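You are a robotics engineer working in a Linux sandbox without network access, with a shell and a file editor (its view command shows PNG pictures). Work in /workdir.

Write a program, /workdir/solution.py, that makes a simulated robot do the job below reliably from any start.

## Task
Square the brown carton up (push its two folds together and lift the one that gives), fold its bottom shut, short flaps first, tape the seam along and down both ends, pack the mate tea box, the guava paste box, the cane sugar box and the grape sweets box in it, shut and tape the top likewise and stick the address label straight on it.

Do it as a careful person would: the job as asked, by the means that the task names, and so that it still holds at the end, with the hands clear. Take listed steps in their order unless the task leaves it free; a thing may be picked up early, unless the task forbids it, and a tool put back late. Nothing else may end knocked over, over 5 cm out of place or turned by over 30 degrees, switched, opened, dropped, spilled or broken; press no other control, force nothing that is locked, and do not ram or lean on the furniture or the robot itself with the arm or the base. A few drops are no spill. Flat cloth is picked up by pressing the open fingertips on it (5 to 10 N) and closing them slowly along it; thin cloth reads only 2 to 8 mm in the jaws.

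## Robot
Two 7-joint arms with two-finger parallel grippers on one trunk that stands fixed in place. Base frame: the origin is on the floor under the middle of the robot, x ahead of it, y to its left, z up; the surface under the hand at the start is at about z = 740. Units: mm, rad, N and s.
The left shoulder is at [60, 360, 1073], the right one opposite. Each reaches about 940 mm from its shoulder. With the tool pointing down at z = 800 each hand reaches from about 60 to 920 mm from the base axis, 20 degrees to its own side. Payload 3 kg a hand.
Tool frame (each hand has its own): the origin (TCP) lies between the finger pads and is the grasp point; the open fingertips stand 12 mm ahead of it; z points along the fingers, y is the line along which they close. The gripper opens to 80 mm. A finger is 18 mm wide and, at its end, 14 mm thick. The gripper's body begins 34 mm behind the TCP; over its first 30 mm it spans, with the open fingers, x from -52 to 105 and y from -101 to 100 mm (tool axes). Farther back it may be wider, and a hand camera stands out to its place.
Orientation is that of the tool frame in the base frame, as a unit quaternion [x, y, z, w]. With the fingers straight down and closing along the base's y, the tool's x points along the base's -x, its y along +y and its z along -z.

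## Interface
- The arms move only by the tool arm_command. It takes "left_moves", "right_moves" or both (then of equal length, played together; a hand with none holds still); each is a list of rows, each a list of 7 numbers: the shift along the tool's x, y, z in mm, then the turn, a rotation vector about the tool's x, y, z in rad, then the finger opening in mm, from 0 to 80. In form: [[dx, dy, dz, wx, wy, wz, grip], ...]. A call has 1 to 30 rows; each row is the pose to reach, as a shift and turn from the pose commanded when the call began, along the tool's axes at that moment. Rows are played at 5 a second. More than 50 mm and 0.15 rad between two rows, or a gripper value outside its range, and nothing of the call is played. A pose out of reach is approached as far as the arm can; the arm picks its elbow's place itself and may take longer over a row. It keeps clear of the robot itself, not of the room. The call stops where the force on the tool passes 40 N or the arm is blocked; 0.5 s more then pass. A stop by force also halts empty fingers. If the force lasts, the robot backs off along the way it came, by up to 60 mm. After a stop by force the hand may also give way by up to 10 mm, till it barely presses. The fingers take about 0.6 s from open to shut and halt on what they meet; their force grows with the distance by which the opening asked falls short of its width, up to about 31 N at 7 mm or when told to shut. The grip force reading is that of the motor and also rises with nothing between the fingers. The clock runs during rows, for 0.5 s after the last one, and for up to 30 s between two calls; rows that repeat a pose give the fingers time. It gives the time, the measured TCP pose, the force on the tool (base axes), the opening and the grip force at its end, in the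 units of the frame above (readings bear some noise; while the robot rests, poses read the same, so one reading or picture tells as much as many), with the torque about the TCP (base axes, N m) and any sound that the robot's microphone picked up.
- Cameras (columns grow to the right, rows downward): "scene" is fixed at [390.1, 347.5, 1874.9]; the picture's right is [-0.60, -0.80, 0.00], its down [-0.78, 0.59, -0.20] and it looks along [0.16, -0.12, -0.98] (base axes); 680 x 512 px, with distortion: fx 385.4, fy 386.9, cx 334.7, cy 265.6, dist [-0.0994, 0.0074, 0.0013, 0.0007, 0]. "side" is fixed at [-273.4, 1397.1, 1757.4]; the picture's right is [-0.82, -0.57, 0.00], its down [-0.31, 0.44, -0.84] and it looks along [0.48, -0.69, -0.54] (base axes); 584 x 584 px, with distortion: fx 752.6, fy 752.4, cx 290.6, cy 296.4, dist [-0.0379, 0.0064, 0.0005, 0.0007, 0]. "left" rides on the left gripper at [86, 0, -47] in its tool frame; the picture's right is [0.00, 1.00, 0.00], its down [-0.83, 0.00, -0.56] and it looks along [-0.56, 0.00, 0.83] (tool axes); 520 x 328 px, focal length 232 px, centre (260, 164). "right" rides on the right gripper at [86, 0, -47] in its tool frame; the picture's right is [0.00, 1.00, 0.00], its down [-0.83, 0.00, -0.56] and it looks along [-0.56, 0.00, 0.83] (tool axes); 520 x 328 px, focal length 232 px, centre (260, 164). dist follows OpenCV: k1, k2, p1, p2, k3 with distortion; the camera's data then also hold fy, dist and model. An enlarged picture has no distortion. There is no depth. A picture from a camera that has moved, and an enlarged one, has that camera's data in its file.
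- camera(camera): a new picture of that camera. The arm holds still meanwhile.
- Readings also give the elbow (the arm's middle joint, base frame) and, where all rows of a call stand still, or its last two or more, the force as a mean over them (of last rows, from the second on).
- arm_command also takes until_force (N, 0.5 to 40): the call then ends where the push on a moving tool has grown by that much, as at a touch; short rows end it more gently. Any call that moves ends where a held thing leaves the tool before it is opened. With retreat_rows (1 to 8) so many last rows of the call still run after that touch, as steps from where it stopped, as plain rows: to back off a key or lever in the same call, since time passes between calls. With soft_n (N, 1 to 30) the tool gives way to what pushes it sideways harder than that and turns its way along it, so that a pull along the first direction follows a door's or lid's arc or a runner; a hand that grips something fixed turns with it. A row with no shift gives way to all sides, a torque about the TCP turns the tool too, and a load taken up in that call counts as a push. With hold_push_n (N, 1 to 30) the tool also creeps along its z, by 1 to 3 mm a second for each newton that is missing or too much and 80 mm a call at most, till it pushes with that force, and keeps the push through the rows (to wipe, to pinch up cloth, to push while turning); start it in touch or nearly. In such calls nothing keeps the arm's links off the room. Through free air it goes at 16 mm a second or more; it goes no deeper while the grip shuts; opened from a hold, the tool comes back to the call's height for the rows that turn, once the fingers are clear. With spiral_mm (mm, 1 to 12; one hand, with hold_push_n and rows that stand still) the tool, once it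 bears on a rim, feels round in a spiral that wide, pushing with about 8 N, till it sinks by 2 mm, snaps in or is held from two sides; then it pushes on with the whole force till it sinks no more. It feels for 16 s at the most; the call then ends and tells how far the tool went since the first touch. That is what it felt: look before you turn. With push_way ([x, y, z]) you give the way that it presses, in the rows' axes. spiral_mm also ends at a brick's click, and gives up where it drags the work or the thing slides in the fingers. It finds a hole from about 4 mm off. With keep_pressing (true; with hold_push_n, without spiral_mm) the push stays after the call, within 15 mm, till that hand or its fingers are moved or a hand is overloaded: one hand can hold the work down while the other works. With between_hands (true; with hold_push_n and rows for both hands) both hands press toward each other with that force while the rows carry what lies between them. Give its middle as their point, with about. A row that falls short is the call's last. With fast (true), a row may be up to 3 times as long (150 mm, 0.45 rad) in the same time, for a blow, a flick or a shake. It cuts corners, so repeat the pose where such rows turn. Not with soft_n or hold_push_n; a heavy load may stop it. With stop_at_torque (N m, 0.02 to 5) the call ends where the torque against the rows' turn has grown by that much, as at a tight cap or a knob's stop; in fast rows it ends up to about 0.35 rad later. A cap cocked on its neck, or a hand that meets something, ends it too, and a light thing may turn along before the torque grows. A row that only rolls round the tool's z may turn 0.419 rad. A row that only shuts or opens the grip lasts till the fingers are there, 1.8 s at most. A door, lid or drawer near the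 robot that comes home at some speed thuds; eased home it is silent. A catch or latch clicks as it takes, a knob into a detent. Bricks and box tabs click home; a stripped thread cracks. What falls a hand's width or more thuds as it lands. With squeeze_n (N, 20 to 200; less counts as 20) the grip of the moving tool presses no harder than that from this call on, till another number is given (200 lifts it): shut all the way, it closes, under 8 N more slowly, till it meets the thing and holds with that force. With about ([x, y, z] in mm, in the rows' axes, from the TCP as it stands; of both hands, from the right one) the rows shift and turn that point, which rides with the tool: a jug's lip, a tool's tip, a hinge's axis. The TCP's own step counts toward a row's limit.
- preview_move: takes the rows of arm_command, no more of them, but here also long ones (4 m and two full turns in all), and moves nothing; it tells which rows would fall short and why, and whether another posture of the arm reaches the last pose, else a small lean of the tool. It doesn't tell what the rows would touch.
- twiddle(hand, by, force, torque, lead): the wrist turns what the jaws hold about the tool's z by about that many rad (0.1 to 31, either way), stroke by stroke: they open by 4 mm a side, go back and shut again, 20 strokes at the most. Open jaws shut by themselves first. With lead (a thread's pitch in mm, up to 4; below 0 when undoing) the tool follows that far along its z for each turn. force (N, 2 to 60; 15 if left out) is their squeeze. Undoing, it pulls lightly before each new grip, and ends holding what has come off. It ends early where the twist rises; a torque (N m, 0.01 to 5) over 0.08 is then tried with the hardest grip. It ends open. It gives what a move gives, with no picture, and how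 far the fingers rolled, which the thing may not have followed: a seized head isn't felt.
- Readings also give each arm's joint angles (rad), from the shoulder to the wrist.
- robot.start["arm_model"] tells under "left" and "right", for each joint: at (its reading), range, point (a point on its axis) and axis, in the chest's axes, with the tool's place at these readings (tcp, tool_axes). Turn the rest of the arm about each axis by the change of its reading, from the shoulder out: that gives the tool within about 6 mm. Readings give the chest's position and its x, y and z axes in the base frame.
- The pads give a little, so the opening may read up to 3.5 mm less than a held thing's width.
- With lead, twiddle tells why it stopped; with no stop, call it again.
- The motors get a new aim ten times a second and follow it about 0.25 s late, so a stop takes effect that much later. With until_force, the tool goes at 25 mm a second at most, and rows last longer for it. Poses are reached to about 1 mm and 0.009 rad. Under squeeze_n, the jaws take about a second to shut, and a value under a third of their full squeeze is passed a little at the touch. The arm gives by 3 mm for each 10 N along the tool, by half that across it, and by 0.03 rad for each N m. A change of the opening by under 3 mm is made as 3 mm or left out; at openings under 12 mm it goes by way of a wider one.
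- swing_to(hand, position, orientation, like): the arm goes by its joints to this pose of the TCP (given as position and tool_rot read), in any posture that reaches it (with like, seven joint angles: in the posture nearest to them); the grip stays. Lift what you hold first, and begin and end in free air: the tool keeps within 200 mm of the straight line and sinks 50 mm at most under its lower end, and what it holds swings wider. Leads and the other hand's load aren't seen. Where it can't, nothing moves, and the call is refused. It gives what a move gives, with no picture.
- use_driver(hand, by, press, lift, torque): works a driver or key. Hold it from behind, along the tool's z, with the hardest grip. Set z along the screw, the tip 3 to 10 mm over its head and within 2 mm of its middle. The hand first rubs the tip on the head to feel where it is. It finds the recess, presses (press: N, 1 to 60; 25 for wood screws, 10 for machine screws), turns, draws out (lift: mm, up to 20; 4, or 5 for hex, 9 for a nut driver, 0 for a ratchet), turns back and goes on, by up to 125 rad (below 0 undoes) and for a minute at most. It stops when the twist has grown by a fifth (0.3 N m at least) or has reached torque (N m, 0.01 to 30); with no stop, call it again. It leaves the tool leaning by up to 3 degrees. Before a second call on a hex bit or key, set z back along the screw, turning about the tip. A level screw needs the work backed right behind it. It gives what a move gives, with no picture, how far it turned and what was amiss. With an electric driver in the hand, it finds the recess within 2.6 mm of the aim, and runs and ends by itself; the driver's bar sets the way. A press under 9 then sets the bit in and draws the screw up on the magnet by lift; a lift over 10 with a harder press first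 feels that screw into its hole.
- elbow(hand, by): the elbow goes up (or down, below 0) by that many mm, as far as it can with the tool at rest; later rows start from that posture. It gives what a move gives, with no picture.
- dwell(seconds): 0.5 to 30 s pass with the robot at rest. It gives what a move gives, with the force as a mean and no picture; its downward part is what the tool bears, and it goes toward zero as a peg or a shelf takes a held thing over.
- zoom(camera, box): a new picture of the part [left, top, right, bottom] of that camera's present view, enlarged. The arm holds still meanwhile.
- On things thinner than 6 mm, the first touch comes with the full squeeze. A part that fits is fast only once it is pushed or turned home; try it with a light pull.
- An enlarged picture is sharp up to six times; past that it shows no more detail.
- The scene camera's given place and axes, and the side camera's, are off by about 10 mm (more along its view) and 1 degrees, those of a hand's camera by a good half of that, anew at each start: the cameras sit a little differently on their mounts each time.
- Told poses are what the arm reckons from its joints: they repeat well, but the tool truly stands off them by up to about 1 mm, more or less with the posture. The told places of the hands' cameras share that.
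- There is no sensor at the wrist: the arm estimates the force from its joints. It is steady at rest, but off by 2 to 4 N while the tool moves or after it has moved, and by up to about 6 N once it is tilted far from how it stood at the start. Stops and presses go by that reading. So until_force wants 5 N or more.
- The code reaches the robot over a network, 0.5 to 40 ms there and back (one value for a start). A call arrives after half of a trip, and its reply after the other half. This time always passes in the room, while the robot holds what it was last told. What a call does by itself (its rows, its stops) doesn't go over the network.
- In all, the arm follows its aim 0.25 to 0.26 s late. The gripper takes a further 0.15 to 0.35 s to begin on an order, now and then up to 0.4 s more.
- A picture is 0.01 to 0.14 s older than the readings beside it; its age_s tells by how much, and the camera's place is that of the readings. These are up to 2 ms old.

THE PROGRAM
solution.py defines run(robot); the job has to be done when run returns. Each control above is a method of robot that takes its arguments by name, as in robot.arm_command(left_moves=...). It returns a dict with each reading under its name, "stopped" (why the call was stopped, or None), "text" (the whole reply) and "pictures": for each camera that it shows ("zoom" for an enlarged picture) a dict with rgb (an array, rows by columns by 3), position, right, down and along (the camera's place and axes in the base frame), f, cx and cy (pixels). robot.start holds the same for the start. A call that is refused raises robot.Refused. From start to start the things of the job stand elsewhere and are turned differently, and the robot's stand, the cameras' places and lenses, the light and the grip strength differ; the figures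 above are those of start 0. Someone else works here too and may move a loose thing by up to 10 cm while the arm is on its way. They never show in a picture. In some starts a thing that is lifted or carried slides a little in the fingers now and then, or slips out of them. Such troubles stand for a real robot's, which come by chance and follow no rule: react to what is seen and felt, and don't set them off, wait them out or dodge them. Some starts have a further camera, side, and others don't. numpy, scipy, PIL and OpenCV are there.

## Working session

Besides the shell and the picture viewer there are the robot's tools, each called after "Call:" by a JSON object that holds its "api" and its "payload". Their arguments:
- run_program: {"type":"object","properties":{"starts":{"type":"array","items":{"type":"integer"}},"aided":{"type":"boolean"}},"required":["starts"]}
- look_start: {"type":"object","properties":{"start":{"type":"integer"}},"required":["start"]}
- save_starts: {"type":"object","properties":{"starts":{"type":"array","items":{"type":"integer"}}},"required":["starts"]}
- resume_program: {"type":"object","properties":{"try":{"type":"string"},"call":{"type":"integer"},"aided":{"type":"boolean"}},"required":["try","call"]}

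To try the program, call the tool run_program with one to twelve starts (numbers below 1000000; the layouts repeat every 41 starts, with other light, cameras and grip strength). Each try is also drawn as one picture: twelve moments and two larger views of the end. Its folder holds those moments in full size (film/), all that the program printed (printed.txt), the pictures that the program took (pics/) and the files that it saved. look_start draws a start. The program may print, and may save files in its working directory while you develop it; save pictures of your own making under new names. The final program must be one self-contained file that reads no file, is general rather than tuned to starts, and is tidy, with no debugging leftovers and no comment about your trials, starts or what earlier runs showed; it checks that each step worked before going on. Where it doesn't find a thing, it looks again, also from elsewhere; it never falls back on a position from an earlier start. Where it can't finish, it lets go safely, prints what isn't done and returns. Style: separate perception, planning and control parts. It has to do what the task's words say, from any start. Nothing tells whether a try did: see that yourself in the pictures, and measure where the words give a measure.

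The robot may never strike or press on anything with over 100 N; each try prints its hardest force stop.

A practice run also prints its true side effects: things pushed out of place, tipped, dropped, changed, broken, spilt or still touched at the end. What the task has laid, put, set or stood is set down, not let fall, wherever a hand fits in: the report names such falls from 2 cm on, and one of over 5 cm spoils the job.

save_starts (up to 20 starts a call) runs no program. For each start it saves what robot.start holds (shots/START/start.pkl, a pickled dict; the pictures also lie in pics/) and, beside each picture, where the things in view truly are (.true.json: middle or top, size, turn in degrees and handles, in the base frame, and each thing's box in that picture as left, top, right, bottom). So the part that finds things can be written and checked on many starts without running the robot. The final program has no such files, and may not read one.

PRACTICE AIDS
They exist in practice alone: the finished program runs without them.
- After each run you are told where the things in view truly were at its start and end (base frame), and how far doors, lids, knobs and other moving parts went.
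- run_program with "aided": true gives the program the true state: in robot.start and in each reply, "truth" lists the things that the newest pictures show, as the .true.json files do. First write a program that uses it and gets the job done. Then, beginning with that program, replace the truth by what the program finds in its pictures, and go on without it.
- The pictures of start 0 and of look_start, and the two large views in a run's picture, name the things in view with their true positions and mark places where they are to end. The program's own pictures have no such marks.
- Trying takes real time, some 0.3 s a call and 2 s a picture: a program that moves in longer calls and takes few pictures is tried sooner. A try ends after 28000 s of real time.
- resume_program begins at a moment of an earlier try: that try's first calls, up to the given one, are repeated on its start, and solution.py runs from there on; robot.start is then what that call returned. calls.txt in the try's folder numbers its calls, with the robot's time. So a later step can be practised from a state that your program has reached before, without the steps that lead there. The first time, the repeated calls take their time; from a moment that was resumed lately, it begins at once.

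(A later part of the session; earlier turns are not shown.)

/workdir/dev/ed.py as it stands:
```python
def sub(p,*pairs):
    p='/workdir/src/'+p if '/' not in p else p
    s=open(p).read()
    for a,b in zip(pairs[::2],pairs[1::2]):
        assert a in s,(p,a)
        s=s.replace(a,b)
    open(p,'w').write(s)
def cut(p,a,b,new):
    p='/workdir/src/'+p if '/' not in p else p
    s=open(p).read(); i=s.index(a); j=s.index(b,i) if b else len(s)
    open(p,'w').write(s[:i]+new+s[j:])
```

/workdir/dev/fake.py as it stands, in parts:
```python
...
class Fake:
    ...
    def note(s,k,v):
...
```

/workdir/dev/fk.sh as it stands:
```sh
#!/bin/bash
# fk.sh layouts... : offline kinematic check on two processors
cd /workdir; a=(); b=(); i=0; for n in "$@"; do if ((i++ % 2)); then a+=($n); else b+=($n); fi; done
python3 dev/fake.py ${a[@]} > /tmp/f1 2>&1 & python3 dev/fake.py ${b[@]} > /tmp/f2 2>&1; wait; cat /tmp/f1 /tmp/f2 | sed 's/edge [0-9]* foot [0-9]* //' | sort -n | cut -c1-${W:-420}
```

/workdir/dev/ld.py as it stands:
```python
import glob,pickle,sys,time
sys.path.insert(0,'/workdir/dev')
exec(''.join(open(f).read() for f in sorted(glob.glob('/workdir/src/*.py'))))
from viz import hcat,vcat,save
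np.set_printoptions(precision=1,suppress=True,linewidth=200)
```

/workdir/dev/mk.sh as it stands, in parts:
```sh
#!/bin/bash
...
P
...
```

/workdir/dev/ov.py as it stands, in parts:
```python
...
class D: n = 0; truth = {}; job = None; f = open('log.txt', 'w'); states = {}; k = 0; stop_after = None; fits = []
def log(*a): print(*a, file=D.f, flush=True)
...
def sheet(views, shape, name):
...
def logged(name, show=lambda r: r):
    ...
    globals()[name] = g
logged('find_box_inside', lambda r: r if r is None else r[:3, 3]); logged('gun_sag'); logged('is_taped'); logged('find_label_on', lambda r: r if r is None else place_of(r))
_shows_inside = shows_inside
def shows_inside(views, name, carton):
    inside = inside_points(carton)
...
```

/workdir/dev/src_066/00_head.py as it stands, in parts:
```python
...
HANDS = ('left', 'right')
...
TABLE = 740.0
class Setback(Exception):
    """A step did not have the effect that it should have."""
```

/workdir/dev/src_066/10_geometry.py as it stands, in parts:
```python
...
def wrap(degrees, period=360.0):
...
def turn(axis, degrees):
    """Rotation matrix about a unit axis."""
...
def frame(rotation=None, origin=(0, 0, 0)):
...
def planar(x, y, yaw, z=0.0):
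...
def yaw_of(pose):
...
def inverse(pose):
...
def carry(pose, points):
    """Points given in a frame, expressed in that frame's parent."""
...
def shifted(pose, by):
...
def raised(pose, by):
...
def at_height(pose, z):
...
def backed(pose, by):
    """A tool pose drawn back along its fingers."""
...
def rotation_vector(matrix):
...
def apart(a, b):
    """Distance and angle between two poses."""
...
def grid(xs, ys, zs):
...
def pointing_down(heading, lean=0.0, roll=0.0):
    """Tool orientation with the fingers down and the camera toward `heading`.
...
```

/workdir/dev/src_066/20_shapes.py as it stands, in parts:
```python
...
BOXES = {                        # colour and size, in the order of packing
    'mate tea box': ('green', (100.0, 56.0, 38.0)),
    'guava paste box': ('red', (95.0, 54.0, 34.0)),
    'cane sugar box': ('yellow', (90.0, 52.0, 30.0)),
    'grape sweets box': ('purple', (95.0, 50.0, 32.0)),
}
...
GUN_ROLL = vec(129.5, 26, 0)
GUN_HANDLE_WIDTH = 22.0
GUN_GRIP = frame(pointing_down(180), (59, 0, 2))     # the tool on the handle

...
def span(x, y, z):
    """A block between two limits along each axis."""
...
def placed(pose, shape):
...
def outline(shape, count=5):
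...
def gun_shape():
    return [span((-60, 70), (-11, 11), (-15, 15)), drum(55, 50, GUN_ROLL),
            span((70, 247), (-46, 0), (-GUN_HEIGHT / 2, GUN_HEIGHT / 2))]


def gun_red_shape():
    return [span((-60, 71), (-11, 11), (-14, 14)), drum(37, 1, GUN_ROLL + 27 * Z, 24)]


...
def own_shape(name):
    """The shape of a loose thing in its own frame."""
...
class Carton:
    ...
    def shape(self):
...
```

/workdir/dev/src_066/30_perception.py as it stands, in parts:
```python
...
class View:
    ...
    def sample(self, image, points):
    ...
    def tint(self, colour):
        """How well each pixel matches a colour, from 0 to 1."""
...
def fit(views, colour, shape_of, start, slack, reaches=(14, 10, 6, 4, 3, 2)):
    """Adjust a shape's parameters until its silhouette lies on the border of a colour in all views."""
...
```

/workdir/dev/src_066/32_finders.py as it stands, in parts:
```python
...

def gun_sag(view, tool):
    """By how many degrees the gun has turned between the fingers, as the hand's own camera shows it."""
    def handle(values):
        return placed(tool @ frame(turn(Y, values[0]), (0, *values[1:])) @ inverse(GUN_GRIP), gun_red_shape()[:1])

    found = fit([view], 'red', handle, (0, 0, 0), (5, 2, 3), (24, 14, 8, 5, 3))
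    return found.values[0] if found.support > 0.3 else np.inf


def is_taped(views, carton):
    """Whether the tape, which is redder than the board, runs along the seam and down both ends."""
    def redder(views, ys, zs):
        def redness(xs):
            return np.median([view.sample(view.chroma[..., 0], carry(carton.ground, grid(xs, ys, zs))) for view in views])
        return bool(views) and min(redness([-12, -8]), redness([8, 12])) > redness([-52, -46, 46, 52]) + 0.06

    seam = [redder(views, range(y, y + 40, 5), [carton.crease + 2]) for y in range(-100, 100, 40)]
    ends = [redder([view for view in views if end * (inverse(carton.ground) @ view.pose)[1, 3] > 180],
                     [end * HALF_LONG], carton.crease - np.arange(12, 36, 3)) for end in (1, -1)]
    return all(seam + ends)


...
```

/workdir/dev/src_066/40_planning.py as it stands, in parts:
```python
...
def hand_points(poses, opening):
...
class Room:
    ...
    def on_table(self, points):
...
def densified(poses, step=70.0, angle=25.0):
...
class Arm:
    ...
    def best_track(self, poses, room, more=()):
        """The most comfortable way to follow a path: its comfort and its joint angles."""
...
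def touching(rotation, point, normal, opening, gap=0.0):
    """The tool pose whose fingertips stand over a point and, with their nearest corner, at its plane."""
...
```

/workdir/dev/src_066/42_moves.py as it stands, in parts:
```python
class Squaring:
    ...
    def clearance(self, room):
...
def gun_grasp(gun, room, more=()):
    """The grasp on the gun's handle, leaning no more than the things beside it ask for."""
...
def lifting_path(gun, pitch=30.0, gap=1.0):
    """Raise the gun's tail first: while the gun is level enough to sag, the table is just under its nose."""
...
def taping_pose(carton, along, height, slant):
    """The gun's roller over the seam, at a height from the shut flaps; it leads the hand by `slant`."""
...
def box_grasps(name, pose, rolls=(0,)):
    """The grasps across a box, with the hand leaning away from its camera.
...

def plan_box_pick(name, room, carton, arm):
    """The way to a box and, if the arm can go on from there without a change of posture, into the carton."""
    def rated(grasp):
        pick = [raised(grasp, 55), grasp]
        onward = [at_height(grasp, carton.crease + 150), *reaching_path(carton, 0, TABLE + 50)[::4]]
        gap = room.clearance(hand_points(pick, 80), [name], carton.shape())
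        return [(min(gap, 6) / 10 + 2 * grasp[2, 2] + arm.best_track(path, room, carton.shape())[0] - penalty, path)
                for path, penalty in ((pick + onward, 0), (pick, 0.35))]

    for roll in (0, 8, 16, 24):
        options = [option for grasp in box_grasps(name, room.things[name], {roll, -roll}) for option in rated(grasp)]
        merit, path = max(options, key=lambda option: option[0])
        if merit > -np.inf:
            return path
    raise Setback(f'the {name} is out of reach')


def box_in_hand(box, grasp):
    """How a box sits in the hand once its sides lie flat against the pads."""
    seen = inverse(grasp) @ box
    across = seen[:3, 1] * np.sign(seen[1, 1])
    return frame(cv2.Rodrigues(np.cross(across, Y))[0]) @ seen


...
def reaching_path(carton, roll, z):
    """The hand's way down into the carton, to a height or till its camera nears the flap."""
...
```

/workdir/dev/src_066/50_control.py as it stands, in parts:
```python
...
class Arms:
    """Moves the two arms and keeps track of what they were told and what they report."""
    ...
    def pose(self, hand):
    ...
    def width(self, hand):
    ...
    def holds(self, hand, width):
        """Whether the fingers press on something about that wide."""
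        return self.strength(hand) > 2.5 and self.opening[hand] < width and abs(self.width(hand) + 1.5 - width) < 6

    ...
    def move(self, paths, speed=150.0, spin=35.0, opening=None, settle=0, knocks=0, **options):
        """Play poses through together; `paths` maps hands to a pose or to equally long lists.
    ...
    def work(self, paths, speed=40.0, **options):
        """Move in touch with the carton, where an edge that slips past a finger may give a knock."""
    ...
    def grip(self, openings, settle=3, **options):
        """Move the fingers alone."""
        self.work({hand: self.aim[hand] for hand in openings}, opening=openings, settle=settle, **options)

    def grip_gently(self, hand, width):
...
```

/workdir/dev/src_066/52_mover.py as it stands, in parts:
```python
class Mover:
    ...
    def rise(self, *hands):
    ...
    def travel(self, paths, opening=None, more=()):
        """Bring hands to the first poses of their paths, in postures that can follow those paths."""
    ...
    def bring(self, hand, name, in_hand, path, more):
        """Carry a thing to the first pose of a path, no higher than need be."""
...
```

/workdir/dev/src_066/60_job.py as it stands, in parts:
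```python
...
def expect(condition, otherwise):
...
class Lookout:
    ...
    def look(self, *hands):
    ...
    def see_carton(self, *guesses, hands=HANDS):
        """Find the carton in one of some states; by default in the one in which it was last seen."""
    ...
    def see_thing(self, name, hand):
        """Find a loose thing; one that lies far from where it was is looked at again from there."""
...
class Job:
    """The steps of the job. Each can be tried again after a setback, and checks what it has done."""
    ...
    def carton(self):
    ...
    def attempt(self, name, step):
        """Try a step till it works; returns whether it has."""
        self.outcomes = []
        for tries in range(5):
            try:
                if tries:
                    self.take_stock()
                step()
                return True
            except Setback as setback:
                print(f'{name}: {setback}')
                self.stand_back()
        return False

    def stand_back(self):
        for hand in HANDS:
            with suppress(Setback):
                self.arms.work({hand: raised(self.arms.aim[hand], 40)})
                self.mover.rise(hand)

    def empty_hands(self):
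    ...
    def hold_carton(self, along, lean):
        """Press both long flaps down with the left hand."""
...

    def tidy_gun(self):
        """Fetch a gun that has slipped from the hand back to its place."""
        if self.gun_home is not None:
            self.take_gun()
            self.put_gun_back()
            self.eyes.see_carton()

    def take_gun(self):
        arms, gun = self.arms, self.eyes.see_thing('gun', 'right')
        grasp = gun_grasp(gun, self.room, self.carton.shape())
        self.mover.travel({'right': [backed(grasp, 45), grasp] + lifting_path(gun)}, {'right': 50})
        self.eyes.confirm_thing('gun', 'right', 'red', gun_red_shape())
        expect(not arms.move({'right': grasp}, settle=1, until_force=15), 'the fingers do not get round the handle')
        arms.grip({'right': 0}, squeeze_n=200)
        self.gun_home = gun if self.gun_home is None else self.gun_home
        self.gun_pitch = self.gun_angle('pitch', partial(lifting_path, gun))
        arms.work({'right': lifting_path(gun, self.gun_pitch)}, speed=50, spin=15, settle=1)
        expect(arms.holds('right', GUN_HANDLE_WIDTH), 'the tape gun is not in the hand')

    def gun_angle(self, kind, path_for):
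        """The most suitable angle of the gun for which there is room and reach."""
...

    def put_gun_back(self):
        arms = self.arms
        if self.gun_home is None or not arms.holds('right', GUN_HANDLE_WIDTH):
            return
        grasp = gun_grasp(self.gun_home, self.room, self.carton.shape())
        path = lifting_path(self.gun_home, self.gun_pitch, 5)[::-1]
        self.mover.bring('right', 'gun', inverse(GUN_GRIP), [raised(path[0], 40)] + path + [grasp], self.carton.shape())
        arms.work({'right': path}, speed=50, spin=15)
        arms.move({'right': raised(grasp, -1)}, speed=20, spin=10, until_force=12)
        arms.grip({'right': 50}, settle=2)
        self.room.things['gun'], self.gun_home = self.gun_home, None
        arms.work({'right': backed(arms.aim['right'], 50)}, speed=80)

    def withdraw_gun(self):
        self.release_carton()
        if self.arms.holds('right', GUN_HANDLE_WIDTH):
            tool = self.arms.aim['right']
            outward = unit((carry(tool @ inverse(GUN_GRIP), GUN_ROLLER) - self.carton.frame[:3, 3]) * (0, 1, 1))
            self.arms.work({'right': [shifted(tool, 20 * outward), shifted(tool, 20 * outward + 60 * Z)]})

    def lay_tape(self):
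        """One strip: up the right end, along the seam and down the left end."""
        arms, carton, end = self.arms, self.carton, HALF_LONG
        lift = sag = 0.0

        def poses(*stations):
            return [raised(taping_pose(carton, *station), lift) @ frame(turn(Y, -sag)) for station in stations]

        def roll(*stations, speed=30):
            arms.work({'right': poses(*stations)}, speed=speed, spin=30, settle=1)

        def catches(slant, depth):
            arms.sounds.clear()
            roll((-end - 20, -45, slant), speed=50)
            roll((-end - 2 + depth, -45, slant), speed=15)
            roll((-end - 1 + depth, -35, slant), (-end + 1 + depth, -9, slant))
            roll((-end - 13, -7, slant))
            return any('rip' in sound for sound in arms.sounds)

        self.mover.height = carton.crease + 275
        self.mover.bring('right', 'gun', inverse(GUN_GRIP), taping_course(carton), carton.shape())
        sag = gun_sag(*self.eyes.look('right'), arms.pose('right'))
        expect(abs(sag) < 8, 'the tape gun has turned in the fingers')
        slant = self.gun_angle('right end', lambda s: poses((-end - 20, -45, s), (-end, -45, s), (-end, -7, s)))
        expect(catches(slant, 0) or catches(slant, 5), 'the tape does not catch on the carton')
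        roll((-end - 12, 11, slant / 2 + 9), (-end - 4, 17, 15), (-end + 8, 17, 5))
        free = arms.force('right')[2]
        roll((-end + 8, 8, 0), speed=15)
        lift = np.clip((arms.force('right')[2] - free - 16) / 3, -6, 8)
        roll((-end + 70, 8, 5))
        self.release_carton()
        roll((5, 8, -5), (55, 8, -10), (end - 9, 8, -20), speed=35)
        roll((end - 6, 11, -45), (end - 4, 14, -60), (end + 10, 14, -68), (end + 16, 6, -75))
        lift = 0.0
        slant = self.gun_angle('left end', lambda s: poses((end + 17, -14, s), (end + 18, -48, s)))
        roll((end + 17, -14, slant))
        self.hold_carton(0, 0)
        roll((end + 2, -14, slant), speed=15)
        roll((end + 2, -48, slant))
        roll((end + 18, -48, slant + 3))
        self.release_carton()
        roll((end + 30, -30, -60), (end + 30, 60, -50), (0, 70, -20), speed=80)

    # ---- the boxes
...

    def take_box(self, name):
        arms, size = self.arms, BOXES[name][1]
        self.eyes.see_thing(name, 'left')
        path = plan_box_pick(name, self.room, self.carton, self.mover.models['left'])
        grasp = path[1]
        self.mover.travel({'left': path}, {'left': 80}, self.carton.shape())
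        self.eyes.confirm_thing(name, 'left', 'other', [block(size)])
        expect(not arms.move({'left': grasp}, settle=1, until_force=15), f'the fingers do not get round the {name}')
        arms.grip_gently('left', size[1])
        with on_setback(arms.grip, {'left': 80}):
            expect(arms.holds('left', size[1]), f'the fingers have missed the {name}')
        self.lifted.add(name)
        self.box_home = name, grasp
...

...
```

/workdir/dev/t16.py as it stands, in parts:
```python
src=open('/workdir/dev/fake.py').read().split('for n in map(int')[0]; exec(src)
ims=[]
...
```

```bash
cd /workdir && cat > /tmp/e.py <<'E'
exec(open('dev/ed.py').read())
cut('42_moves.py','def plan_box_pick(','def box_in_hand(','''def picking_gap(name, grasp, room, carton):
    return room.clearance(hand_points([raised(grasp, rise) for rise in (0, 55, 110)], 80), [name], carton.shape())


def plan_box_pick(name, box, room, carton, arm):
    """The way to a box, and on into the carton if that needs no change of posture; None without room or reach."""
    def rated(grasp):
        pick = [raised(grasp, 55), grasp]
        onward = [at_height(grasp, carton.crease + 150), *reaching_path(carton, 0, TABLE + 50)[::4]]
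        gap = picking_gap(name, grasp, room, carton)
        return [(min(gap, 6) / 10 + 2 * grasp[2, 2] + arm.best_track(path, room, carton.shape())[0] - penalty, path)
                for path, penalty in ((pick + onward, 0), (pick, 0.35)) if gap > 0]

    for roll in (0, 8, 16, 24):
        options = [option for grasp in box_grasps(name, box, {roll, -roll}) for option in rated(grasp)]
        merit, path = max(options, key=lambda option: option[0], default=(-np.inf, None))
        if merit > -np.inf:
            return path
    return None


def box_shifts(name, room, carton, arm):
    """The shifts over the table, shortest first, that take a box to a place where it can be grasped."""
    box = room.things[name]
    rim = outline(placed(box, own_shape(name)), 8)
    for shift in sorted(grid(range(-160, 161, 20), range(-160, 161, 20), [0]), key=np.linalg.norm)[1:]:
        gaps = [room.clearance(rim + share * shift, [name], carton.shape()) for share in np.linspace(0, 1, 9)]
        goal = shifted(box, shift)
        if (min(gaps) > min(gaps[0] - 1, 4) and room.on_table(rim + 1.2 * shift).all()
                and max(picking_gap(name, grasp, room, carton) for grasp in box_grasps(name, goal)) > 15
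                and plan_box_pick(name, goal, room, carton, arm)):
            yield shift


def plan_box_drag(name, room, carton, arm):
    """The way of shut fingertips that press on a box and drag it to where it can be grasped."""
    top = room.things[name][:3, 3] + BOXES[name][1][2] / 2 * Z
    for shift in itertools.islice(box_shifts(name, room, carton, arm), 3):
        for lean, heading in itertools.product((0, -15, 15, -30, 30, 45), range(0, 360, 30)):
            press = touching(pointing_down(heading, lean), top, Z, 0, -2)
            path = [raised(press, 50), raised(press, 6), press, shifted(press, shift), shifted(press, shift + 50 * Z)]
            swept = hand_points(densified([raised(press, 120)] + path, 40), 0)
            if room.clearance(swept, [name], carton.shape()) > 6 and arm.best_track(path, room, carton.shape())[0] > 0:
                return path
    raise Setback(f'there is no way to get at the {name}')


''')
sub('60_job.py','''        self.eyes.see_thing(name, 'left')
        path = plan_box_pick(name, self.room, self.carton, self.mover.models['left'])
        grasp = path[1]
''','''        path = self.way_to_box(name)
        if path is None:
            self.drag_box(name)
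            path = self.way_to_box(name)
            expect(path, f'there is no room to grasp the {name}')
        grasp = path[1]
''','''    def take_box(self, name):''','''    def way_to_box(self, name):
        return plan_box_pick(name, self.eyes.see_thing(name, 'left'), self.room, self.carton, self.mover.models['left'])

    def drag_box(self, name):
        path = plan_box_drag(name, self.room, self.carton, self.mover.models['left'])
        self.mover.travel({'left': path}, {'left': 0}, self.carton.shape())
        expect(not self.arms.move({'left': path[1]}, until_force=8), f'the {name} is not where it was seen')
        self.arms.work({'left': path[2]}, speed=10, settle=1)
        self.arms.work({'left': path[3:]})

    def take_box(self, name):''',
'for tries in range(5):','for tries in range(8):',
'''        for hand in HANDS:
            with suppress(Setback):
                self.arms.work({hand: raised(self.arms.aim[hand], 40)})
                self.mover.rise(hand)
''','''        for hand in ['left'] if self.holds_gun() else HANDS:
            with suppress(Setback):
                self.arms.work({hand: raised(self.arms.aim[hand], 40)})
                self.mover.rise(hand)
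''')
cut('60_job.py','    def tidy_gun(self):','    def take_gun(self):','''    def tidy_gun(self):
        """See to it that the gun lies where it was first taken from."""
        def at_home():
            distance, angle = apart(self.eyes.see_thing('gun', 'right'), self.gun_home)
            return distance < 25 and angle < 12

        if self.gun_home is not None and not at_home():
            self.take_gun()
            self.put_gun_back()
            self.eyes.see_carton()
            expect(at_home(), 'the tape gun is not back in its place')
        self.gun_home = None

    def holds_gun(self):
        return self.gun_home is not None and self.arms.holds('right', GUN_HANDLE_WIDTH)

    def gun_seat(self):
        return find_gun_seat(*self.eyes.look('right'), self.arms.pose('right'))

''')
cut('60_job.py','    def put_gun_back(self):','    def withdraw_gun(self):','''    def put_gun_back(self):
        """A gun that hangs by its tail can only be laid down from upright, which leaves it the other way round."""
        if not self.holds_gun():
            return
        arms, seat, gun, pitch = self.arms, self.gun_seat(), self.gun_home, self.gun_pitch
        if seat[0, 3] > 0:
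            gun, pitch = gun @ planar(*2 * outline(gun_shape())[:, :2].mean(0), 180), 75
        grasp = gun_grasp(gun, self.room, self.carton.shape()) @ seat
        path = [pose @ seat for pose in lifting_path(gun, pitch, 5)[::-1]]
        self.mover.bring('right', 'gun', inverse(GUN_GRIP @ seat), [raised(path[0], 40)] + path + [grasp],
                         self.carton.shape())
        arms.work({'right': path}, speed=50, spin=15)
        arms.move({'right': raised(grasp, -1)}, speed=20, spin=10, until_force=12)
        arms.grip({'right': 50}, settle=2)
        self.room.things['gun'] = gun
        arms.work({'right': backed(arms.aim['right'], 50)}, speed=80)

''')
sub('60_job.py',"        if self.arms.holds('right', GUN_HANDLE_WIDTH):\n            tool","        if self.holds_gun():\n            tool",
"expect(arms.holds('right', GUN_HANDLE_WIDTH), 'the tape gun is not in the hand')","expect(self.holds_gun(), 'the tape gun is not in the hand')",
'''        lift = sag = 0.0

        def poses(*stations):
            return [raised(taping_pose(carton, *station), lift) @ frame(turn(Y, -sag)) for station in stations]
''','''        lift = 0.0

        def checked_seat():
            found = self.gun_seat()
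            expect(max(apart(found, np.eye(4))) < 8, 'the tape gun has shifted in the fingers')
            return found

        def poses(*stations):
            return [raised(taping_pose(carton, *station), lift) @ seat for station in stations]
''','''            roll((-end - 20, -45, slant), speed=50)
''','''            roll((-end - 20, -45, slant), speed=50)
            checked_seat()
''','''        sag = gun_sag(*self.eyes.look('right'), arms.pose('right'))
        expect(abs(sag) < 8, 'the tape gun has turned in the fingers')
''','''        seat = checked_seat()
''','''        self.hold_carton(0, 0)
''','''        self.hold_carton(0, 0)
        checked_seat()
''')
cut('32_finders.py','def gun_sag(','def is_taped(','''def find_gun_seat(view, tool):
    """The tool's pose on the gun, from where it took hold: the gun may have sagged, or slid till its tail shows."""
    def handle(values):
        return placed(tool @ frame(turn(Y, values[0]), (0, *values[1:])) @ inverse(GUN_GRIP), gun_red_shape()[:1])

    along = np.arange(-4, 70, 2)
    red = view.sample(view.tint('red'), carry(tool, grid(along, [0], [-12]))) > 0.5
    if not red[-8:].any():
        return frame(origin=(GUN_GRIP[0, 3] - GUN_TAIL - along[red].max(initial=4), 0, 0))
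    found = fit([view], 'red', handle, (0, 0, 0), (5, 2, 3), (24, 14, 8, 5, 3))
    return frame(turn(Y, -found.values[0] if found.support > 0.3 else 0))


''')
sub('20_shapes.py','GUN_HANDLE_WIDTH = 22.0\n','GUN_TAIL = -60.0\nGUN_HANDLE_WIDTH = 22.0\n','span((-60, 70)','span((GUN_TAIL, 70)','span((-60, 71)','span((GUN_TAIL, 71)')
sub('50_control.py','''        """Move the fingers alone."""
        self.work({hand: self.aim[hand] for hand in openings}, opening=openings, settle=settle, **options)
''','''        """Move the fingers alone; whether they hold anything is for the caller to check."""
        with suppress(Setback):
            self.work({hand: self.aim[hand] for hand in openings}, opening=openings, settle=settle, **options)
''',"abs(self.width(hand) + 1.5 - width) < 6","abs(self.width(hand) - width) < 8")
sub('/workdir/dev/ov.py',"logged('gun_sag'); ","",
"_shows_inside = shows_inside\n","""_fgs = find_gun_seat
def find_gun_seat(view, tool):
    r = _fgs(view, tool); log('   seat', r[:3, 3], np.degrees(rotation_vector(r[:3, :3]))[1].round(1)); sheet([view], placed(tool @ inverse(GUN_GRIP @ r), gun_red_shape()[:1]), 'seat'); return r
logged('plan_box_drag', lambda p: (p[2][:3, 3], p[3][:3, 3], p[2][:3, 2]))
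_shows_inside = shows_inside
""")
E
python3 /tmp/e.py; sed -n 60,140p dev/fake.py; sed -n 35,42p src/10_geometry.py
```

```text
    def preview_move(s,**k): return dict(text='')
    def dwell(s,seconds): s.t+=seconds; return s.rep()
def truth_of(n):
    t={}
    for f in glob.glob(f'/workdir/shots/{n}/pics/*.true.json'):
        for o in json.load(open(f))['things']: t[o['name']]=o
    return t
def expect(c,m): pass
Arms.holds=lambda s,h,w: s.opening[h]<w and (w!=22 or h=='right' and J.gun_home is not None)
Lookout.look=lambda s,*h: [FV() for _ in h]
Lookout.confirm_carton=Lookout.confirm_thing=lambda s,*h,**k: None
Lookout.FINDERS={n:(lambda v,n=n: J.room.things[n]) for n in Lookout.FINDERS}
def gun_sag(*a): return 0
Arms.strength=lambda s,h: float(os.environ.get('G',18))
class Snd(list):
    def clear(s): pass
_ai=Arms.__init__
def ai(s,r): _ai(s,r); s.sounds=Snd(['rip'])
Arms.__init__=ai
def is_taped(*a): return False
def shows_inside(*a): return True
class FV:
    def adapt(s,p): pass
def find_box_inside(*a): return None
def find_label_on(v,c): return c.ground@planar(-35,0,90,c.crease+2) if J.seen_label else None
_ll=Job.lay_label
def ll(s): _ll(s); s.seen_label=True
Job.lay_label=ll; Job.seen_label=False
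_pf=Arms.force
Arms.force=lambda s,h: vec(0,0,0) if not J.arms.robot.tag.startswith('squ') else (s.aim[h]-s.aim[HANDS[h=='left']])[:3,3]/np.linalg.norm((s.aim[h]-s.aim[HANDS[h=='left']])[:3,3])*np.clip((398-np.linalg.norm((s.aim[h]-s.aim[HANDS[h=='left']])[:3,3]))*1.1,0,31)
class FakeJob(Job):
    def survey(s):
        t=truth_of(s.n); o=t['brown carton']; c=carry(planar(*o['centre'][:2],o['yaw']+90),(0,-75,0)); s.eyes.carton=lying_carton(*c[:2],o['yaw']+90,FLAT); T=s.room.things
        for n in BOXES: T[n]=planar(*t[n]['centre'][:2],t[n]['yaw'],t[n]['centre'][2])
        l=t['address label']; T['label']=planar(*l['centre'][:2],l['yaw']+90,815)
        g=t.get('red tape gun'); T['gun']=planar(*g['handles'][0][:2],g['yaw'],769) if g else planar(l['centre'][0]-30,l['centre'][1]+150,5,769)
        v=viz.load(f'/workdir/shots/{s.n}/pics/000_scene.png'); im=viz.ortho(v,740,300,1100,-600,700,k=.2,grid=0).astype(float)[::-1,::-1]
        blue=(im[...,2]-im[...,0])>.12*im[...,1]; edge=300+5*np.argmax(blue.mean(1)>.15)
        white=(im.min(2)>150)[:,100:160].mean(1); white[:88]=0; foot=300+5*np.argmax(white>.5) if (white>.5).any() else 1000; foot=max(foot,c[0]+160)
        P=plane_points(0,5.); s.room.top=(P[...,0]>edge).astype(np.uint8); s.room.relief=np.where((P[...,0]>foot)&(abs(P[...,1]-c[1])<210),np.minimum(1.45*(P[...,0]-foot)+10,275),0)
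        s.mover.rise(*HANDS); s.spot=plan_spot(s.room); s.info='edge %d foot %d spot %s'%(edge,foot,s.spot[:2])
def find_carton(views,*g): return g[0]
def find_gun(v): return J.room.things['gun']
def find_label(v): return J.room.things['label']
def find_box(v,name): return J.room.things[name]
if V=='3':
    _lt=Mover.leads_to
    def lt(s,hand,way,path,comfort,more):
        m=s.models[hand]; a=m.follow([s.arms.aim[hand]]+way,s.arms.joints(hand)); b=None if a is None else m.follow(way[-1:]+path,a[-1])
        if len(way)>1 and r.tag.startswith(os.environ['T']): print(r.tag,way[0][:3,3],way[-1][:3,3],'want %.2f across %.2f path %.2f'%(comfort,m.comfort(a,s.room),m.comfort(b,s.room,more)),s.arms.joints(hand),None if a is None else (a.min(0),a.max(0)))
        return _lt(s,hand,way,path,comfort,more)
    Mover.leads_to=lt
for n in map(int,sys.argv[1:]):
    r=Fake(n); J=r.job=FakeJob(r); J.n=n; t0=time.time()
    for name,step in J.steps():
        r.tag=''.join(w[:3] for w in name.split() if w not in('the','carton','on','its','box'))
        try: step()
        except Setback as e:
            r.note('SETBACK '+str(e)[:40],0)
            if V: print([f.name for f in traceback.extract_tb(e.__traceback__)],{k:place_of(v) for k,v in J.room.things.items()})
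    print(n,J.info,'t%d sw%d cpu%d'%(r.t,r.sw,time.time()-t0),' '.join('[%s %.1f]'%kv for kv in r.notes.items()),flush=True)
def frame(rotation=None, origin=(0, 0, 0)):
    m = np.eye(4)
    if rotation is not None:
        m[:3, :3] = rotation
    m[:3, 3] = origin
    return m
```

```bash
cd /workdir && cat > dev/e1.py <<'E'

# ---- experiment: let boxes go at random moments of their way
class I: rng = None; count = {}; plan = None
_call2 = Arms.call
def call2(s, control, **a):
    if control == 'arm_command' and 'left_moves' in a and I.plan is not None:
        rows = a['left_moves']; names = [f.name for f in traceback.extract_stack()]
        if 'put_in' in names and ('bring' in names or 'reach_down' in names):
            P = [s.aim['left'] @ frame(Rotation.from_rotvec(r[3:6]).as_matrix(), r[:3]) for r in rows]
            c = D.job.carton.frame[:2, 3]
            for k, p in enumerate(P):
                if np.linalg.norm(p[:2, 3] - c) < I.plan:
                    a['left_moves'] = rows[:k] + [r[:6] + [r[6] + 14] for r in rows[k:k + 3]]; a.pop('until_force', None)
                    log('   INJECT at', p[:3, 3], 'r %.0f' % I.plan); I.plan = None
                    r = dict(_call2(s, control, **a)); r['stopped'] = 'the held thing left the tool'; return r
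    return _call2(s, control, **a)
Arms.call = call2
_put_in = Job.put_in
def put_in(s, name, grasp, first):
    if I.rng is None: I.rng = np.random.default_rng(int(s.carton.frame[0, 3] * 10))
    n = I.count[name] = I.count.get(name, 0) + 1
    I.plan = I.rng.uniform(20, 230) if n == 1 and I.rng.random() < .6 else None
    return _put_in(s, name, grasp, first)
Job.put_in = put_in
_ts = Job.take_stock
def ts(s):
    _ts(s)
    log('   STOCK', [(k[:4], np.round(carry(inverse(s.carton.ground), D.truth[k]['centre'])).astype(int).tolist(), round(wrap(D.truth[k]['yaw'] - yaw_of(s.carton.ground), 180)), D.truth[k].get('tilt')) for k in BOXES if k in s.lifted and k in D.truth])
Job.take_stock = ts
E
python3 - <<'E'
exec(open('/workdir/dev/ed.py').read())
sub('/workdir/dev/fake.py',"def gun_sag(*a): return 0\n","""def find_gun_seat(*a): return np.eye(4)
_pbd=plan_box_drag
def plan_box_drag(name,room,*a):
    p=_pbd(name,room,*a); sh=(p[3]-p[2])[:3,3]; r.note('DRAG %s'%sh,0); room.things[name]=shifted(room.things[name],sh); return p
""")
E
M=14 L=13 dev/mk.sh ov.py e1.py && (dev/fk.sh $(seq 0 40) > /tmp/fk_all.txt 2>&1 &) ; sleep 100; cat /tmp/f1 /tmp/f2
```

```text
built 2371
1 edge 485 foot 975 spot [590.  30.] t745 sw7 cpu20 [tapbot:r j5 0.0] [tapbot:r UNREACH 0.0] [taptop:r j5 0.0] [stilab:swing with load 0.0]
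3 edge 490 foot 950 spot [590.  30.] t760 sw7 cpu22 [tapbot:r j5 0.0] [tapbot:r UNREACH 0.0] [taptop:r j5 0.0] [stilab:swing with load 0.0]
5 edge 495 foot 970 spot [590.   0.] t776 sw4 cpu23 [tapbot:r j5 0.0] [taptop:r j5 0.0]
7 edge 400 foot 845 spot [575. -75.] t784 sw8 cpu23 [tapbot:r j5 0.0] [shutop:l stretch 0.6] [taptop:r j5 0.0] [stilab:swing with load 0.0]
0 edge 405 foot 885 spot [575.  30.] t752 sw7 cpu20 [tapbot:r j5 0.0] [taptop:r j5 0.0] [taptop:r gap 1.7] [stilab:swing with load 0.0]
2 edge 405 foot 905 spot [575.  15.] t754 sw6 cpu22 [tapbot:r j5 0.0] [taptop:r j5 0.0] [stilab:swing with load 0.0]
4 edge 395 foot 840 spot [575.  30.] t759 sw7 cpu22 [tapbot:r j5 0.0] [laydow:r gap -1.8] [taptop:r j5 0.0]
6 edge 300 foot 1020 spot [575.  15.] t763 sw6 cpu25 [tapbot:r j5 0.0] [pacmattea:l gap 1.0] [paccansug:l stretch 0.5] [taptop:r j5 0.0]
```

Call:
{"api": "run_program", "payload": {"starts": [2,15,4,5,8,9,11,12,14,16], "aided": true}}

```text
start 2: the program ran to its end; ended at 740 s after 515 calls; force stops 1, the hardest at 40 N; side effects: parcel sugar was dropped, not set down; cane sugar box was let fall 21 cm into its place; picture: runs/067_start2/film.png
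truly, at the start (base frame, mm): brown carton middle [546.0, 50.0, 742.0], turned -70.0 degrees; mate tea box middle [521.0, 257.0, 759.0], turned 76.0 degrees; brown carton inside top [495.0, 32.0, 818.0], turned -70.0 degrees; guava paste box middle [468.0, 381.0, 757.0], turned 89.0 degrees; cane sugar box middle [662.0, 257.0, 755.0], turned 26.0 degrees; grape sweets box middle [792.0, 287.0, 756.0], turned 25.0 degrees; address label middle [655.0, -551.0, 815.0], turned -111.0 degrees; brown carton right wall middle [610.0, -123.0, 744.0], turned to 2.0 degrees (shut 90.0, open 0.0); brown carton back wall middle [598.0, -90.0, 751.0], turned to 178.0 degrees (shut 90.0, open 0.0); brown carton right top flap middle [699.0, -90.0, 744.0], turned to -0.0 degrees (shut 90.0, open 0.0); brown carton back top flap middle [691.0, -56.0, 751.0], turned to 0.0 degrees (shut 90.0, open 0.0); brown carton right bottom flap middle [521.0, -156.0, 744.0], turned to -0.0 degrees (shut 90.0, open 0.0); brown carton back bottom flap middle [505.0, -124.0, 751.0], turned to 0.0 degrees (shut 90.0, open 0.0); red tape gun middle [672.0, -363.0, 769.0], turned 14.0 degrees; table football ball middle [609.0, 420.0, 763.0], turned -143.0 degrees; brown carton left wall middle [534.0, 83.0, 748.0], turned to 2.0 degrees (shut 90.0, open 0.0)
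truly, at the end (base frame, mm): brown carton middle [653.0, 7.0, 802.0], turned -90.0 degrees; mate tea box middle [567.0, -67.0, 766.0], turned 175.0 degrees; brown carton inside top [576.0, 8.0, 748.0], turned -90.0 degrees; guava paste box middle [566.0, 17.0, 763.0], turned 180.0 degrees; cane sugar box middle [713.0, 209.0, 766.0], turned -116.0 degrees; grape sweets box middle [792.0, 287.0, 756.0], turned 25.0 degrees; address label middle [655.0, -551.0, 815.0], turned -111.0 degrees; brown carton left top flap middle [577.0, 118.0, 897.0], turned to 1.5 degrees (shut 90.0, open 0.0); brown carton front top flap middle [684.0, 7.0, 885.0], turned to -54.2 degrees (shut 90.0, open 0.0); brown carton left wall middle [577.0, 119.0, 802.0], turned to 89.6 degrees (shut 90.0, open 0.0); brown carton right top flap middle [575.0, -104.0, 897.0], turned to -0.0 degrees (shut 90.0, open 0.0); brown carton back top flap middle [469.0, 8.0, 886.0], turned to -53.6 degrees (shut 90.0, open 0.0)
truly, parts that move: brown carton right wall turns from 90 (shut) to 0 (open) degrees: 2 at the start, 2 to 135 on the way, 89.6 at the end; brown carton back wall turns from 90 (shut) to 0 (open) degrees: 178 at the start, 45 to 178 on the way, 90.4 at the end; brown carton right top flap turns from 90 (shut) to 0 (open) degrees: -0 at the start, -0 to -0 on the way, -0 at the end; brown carton back top flap turns from 90 (shut) to 0 (open) degrees: 0 at the start, -91.9 to 1.4 on the way, -53.6 at the end; brown carton right bottom flap turns from 90 (shut) to 0 (open) degrees: -0 at the start, -0 to 153.6 on the way, 89.9 at the end; brown carton back bottom flap turns from 90 (shut) to 0 (open) degrees: 0 at the start, -2.3 to 90.3 on the way, 90.2 at the end; brown carton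 left wall turns from 90 (shut) to 0 (open) degrees: 2 at the start, 2 to 135 on the way, 89.6 at the end; brown carton left top flap turns from 90 (shut) to 0 (open) degrees: 0 at the start, 0 to 1.5 on the way, 1.5 at the end
standing the carton on its bottom: the carton seems to have been moved
packing the cane sugar box: the held thing left the tool
packing the cane sugar box: the cane sugar box seems to have been moved
packing the cane sugar box: the cane sugar box seems to have been moved
packing the cane sugar box: the fingers have missed the cane sugar box
packing the cane sugar box: the cane sugar box seems to have been moved
packing the cane sugar box: the fingers have missed the cane sugar box
packing the cane sugar box: the fingers have missed the cane sugar box
packing the cane sugar box: the cane sugar box seems to have been moved
Not done: packing the cane sugar box, packing the grape sweets box, shutting the top

start 15: the program ran to its end; ended at 818 s after 591 calls; force stops 0; side effects: parcel guava was dropped, not set down; parcel sweets was dropped, not set down; guava paste box was let fall 22 cm into its place; grape sweets box was let fall 21 cm into its place; picture: runs/067_start15/film.png
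truly, at the start (base frame, mm): brown carton middle [575.0, 55.0, 742.0], turned -90.0 degrees; mate tea box middle [453.0, 259.0, 759.0], turned -174.0 degrees; brown carton inside top [520.0, 55.0, 818.0], turned -90.0 degrees; guava paste box middle [458.0, 420.0, 757.0], turned -1.0 degrees; cane sugar box middle [689.0, 222.0, 755.0], turned -25.0 degrees; grape sweets box middle [649.0, 392.0, 756.0], turned 112.0 degrees; address label middle [565.0, -470.0, 815.0], turned -90.0 degrees; brown carton back bottom flap middle [476.0, -95.0, 751.0], turned to 0.0 degrees (shut 90.0, open 0.0); brown carton back wall middle [575.0, -95.0, 751.0], turned to 178.0 degrees (shut 90.0, open 0.0); brown carton back top flap middle [674.0, -95.0, 751.0], turned to 0.0 degrees (shut 90.0, open 0.0); brown carton front bottom flap middle [476.0, 55.0, 742.0], turned to 0.0 degrees (shut 90.0, open 0.0); brown carton left bottom flap middle [480.0, 90.0, 748.0], turned to 0.0 degrees (shut 90.0, open 0.0); brown carton left wall middle [575.0, 90.0, 748.0], turned to 2.0 degrees (shut 90.0, open 0.0); red tape gun middle [613.0, -318.0, 769.0], turned 5.0 degrees; table football ball middle [557.0, 454.0, 763.0], turned -176.0 degrees; brown carton front top flap middle [674.0, 55.0, 742.0], turned to 0.0 degrees (shut 90.0, open 0.0)
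truly, at the end (base frame, mm): brown carton middle [647.0, -27.0, 804.0], turned -95.0 degrees; mate tea box middle [553.0, -97.0, 767.0], turned -9.0 degrees; brown carton inside top [571.0, -20.0, 748.0], turned -95.0 degrees; guava paste box middle [566.0, -10.0, 763.0], turned -8.0 degrees; cane sugar box middle [559.0, -18.0, 794.0], turned 175.0 degrees; grape sweets box middle [673.0, 241.0, 765.0], turned -91.0 degrees; address label middle [565.0, -470.0, 815.0], turned -90.0 degrees; brown carton left top flap middle [580.0, 92.0, 898.0], turned to 1.4 degrees (shut 90.0, open 0.0); brown carton front top flap middle [677.0, -30.0, 887.0], turned to -53.2 degrees (shut 90.0, open 0.0); brown carton right top flap middle [560.0, -130.0, 898.0], turned to 0.0 degrees (shut 90.0, open 0.0); brown carton left wall middle [581.0, 93.0, 803.0], turned to 91.0 degrees (shut 90.0, open 0.0); brown carton back top flap middle [463.0, -8.0, 886.0], turned to -52.8 degrees (shut 90.0, open 0.0); label feeder middle [591.0, -470.0, 777.0], turned -90.0 degrees
truly, parts that move: brown carton back bottom flap turns from 90 (shut) to 0 (open) degrees: 0 at the start, -2.4 to 90.3 on the way, 90 at the end; brown carton back wall turns from 90 (shut) to 0 (open) degrees: 178 at the start, 45 to 178 on the way, 89 at the end; brown carton back top flap turns from 90 (shut) to 0 (open) degrees: 0 at the start, -90.8 to 1.3 on the way, -52.8 at the end; brown carton front bottom flap turns from 90 (shut) to 0 (open) degrees: 0 at the start, -1.5 to 90.5 on the way, 89.5 at the end; brown carton left bottom flap turns from 90 (shut) to 0 (open) degrees: 0 at the start, 0 to 152.9 on the way, 89.7 at the end; brown carton left wall turns from 90 (shut) to 0 (open) degrees: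 2 at the start, 2 to 135 on the way, 91 at the end; brown carton front top flap turns from 90 (shut) to 0 (open) degrees: 0 at the start, -92.1 to 1.3 on the way, -53.2 at the end; brown carton right wall turns from 90 (shut) to 0 (open) degrees: 2 at the start, 2 to 135 on the way, 91 at the end
finding the things: the guava paste box is not to be seen
packing the guava paste box: the held thing left the tool
packing the grape sweets box: the held thing left the tool
packing the grape sweets box: the fingers have missed the grape sweets box
packing the grape sweets box: the fingers have missed the grape sweets box
packing the grape sweets box: the grape sweets box seems to have been moved
packing the grape sweets box: the fingers have missed the grape sweets box
packing the grape sweets box: the fingers have missed the grape sweets box
packing the grape sweets box: the fingers have missed the grape sweets box
packing the grape sweets box: the fingers have missed the grape sweets box
Not done: packing the grape sweets box, shutting the top

start 4: the program ran to its end; ended at 690 s after 456 calls; force stops 0; side effects: parcel guava was dropped, not set down; guava paste box was let fall 34 cm into its place; picture: runs/067_start4/film.png
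truly, at the start (base frame, mm): brown carton middle [626.0, 170.0, 742.0], turned -87.0 degrees; mate tea box middle [495.0, 360.0, 759.0], turned 10.0 degrees; brown carton inside top [571.0, 166.0, 818.0], turned -87.0 degrees; guava paste box middle [566.0, 451.0, 757.0], turned -7.0 degrees; cane sugar box middle [639.0, 339.0, 755.0], turned -170.0 degrees; grape sweets box middle [743.0, 408.0, 756.0], turned 95.0 degrees; address label middle [509.0, -388.0, 815.0], turned -101.0 degrees; table football ball middle [592.0, 541.0, 763.0], turned 164.0 degrees; small wooden dish middle [597.0, 546.0, 754.0], turned -110.0 degrees; brown carton back bottom flap middle [536.0, 14.0, 751.0], turned to 0.0 degrees (shut 90.0, open 0.0); brown carton right bottom flap middle [542.0, -21.0, 744.0], turned to -0.0 degrees (shut 90.0, open 0.0); brown carton left bottom flap middle [529.0, 199.0, 748.0], turned to 0.0 degrees (shut 90.0, open 0.0); brown carton left wall middle [624.0, 205.0, 748.0], turned to 2.0 degrees (shut 90.0, open 0.0); brown carton front bottom flap middle [527.0, 164.0, 742.0], turned to 0.0 degrees (shut 90.0, open 0.0); brown carton back wall middle [635.0, 20.0, 751.0], turned to 178.0 degrees (shut 90.0, open 0.0); brown carton right wall middle [637.0, -15.0, 744.0], turned to 2.0 degrees (shut 90.0, open 0.0)
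truly, at the end (base frame, mm): brown carton middle [652.0, 31.0, 802.0], turned -88.0 degrees; mate tea box middle [568.0, -52.0, 766.0], turned -180.0 degrees; brown carton inside top [575.0, 29.0, 748.0], turned -88.0 degrees; guava paste box middle [561.0, 25.0, 760.0], turned -177.0 degrees; cane sugar box middle [565.0, 27.0, 792.0], turned 3.0 degrees; grape sweets box middle [564.0, 27.0, 823.0], turned 2.0 degrees; address label middle [509.0, -388.0, 815.0], turned -101.0 degrees; table football ball middle [592.0, 541.0, 763.0], turned 164.0 degrees; label feeder middle [535.0, -394.0, 777.0], turned -101.0 degrees; small wooden dish middle [597.0, 546.0, 754.0], turned -110.0 degrees
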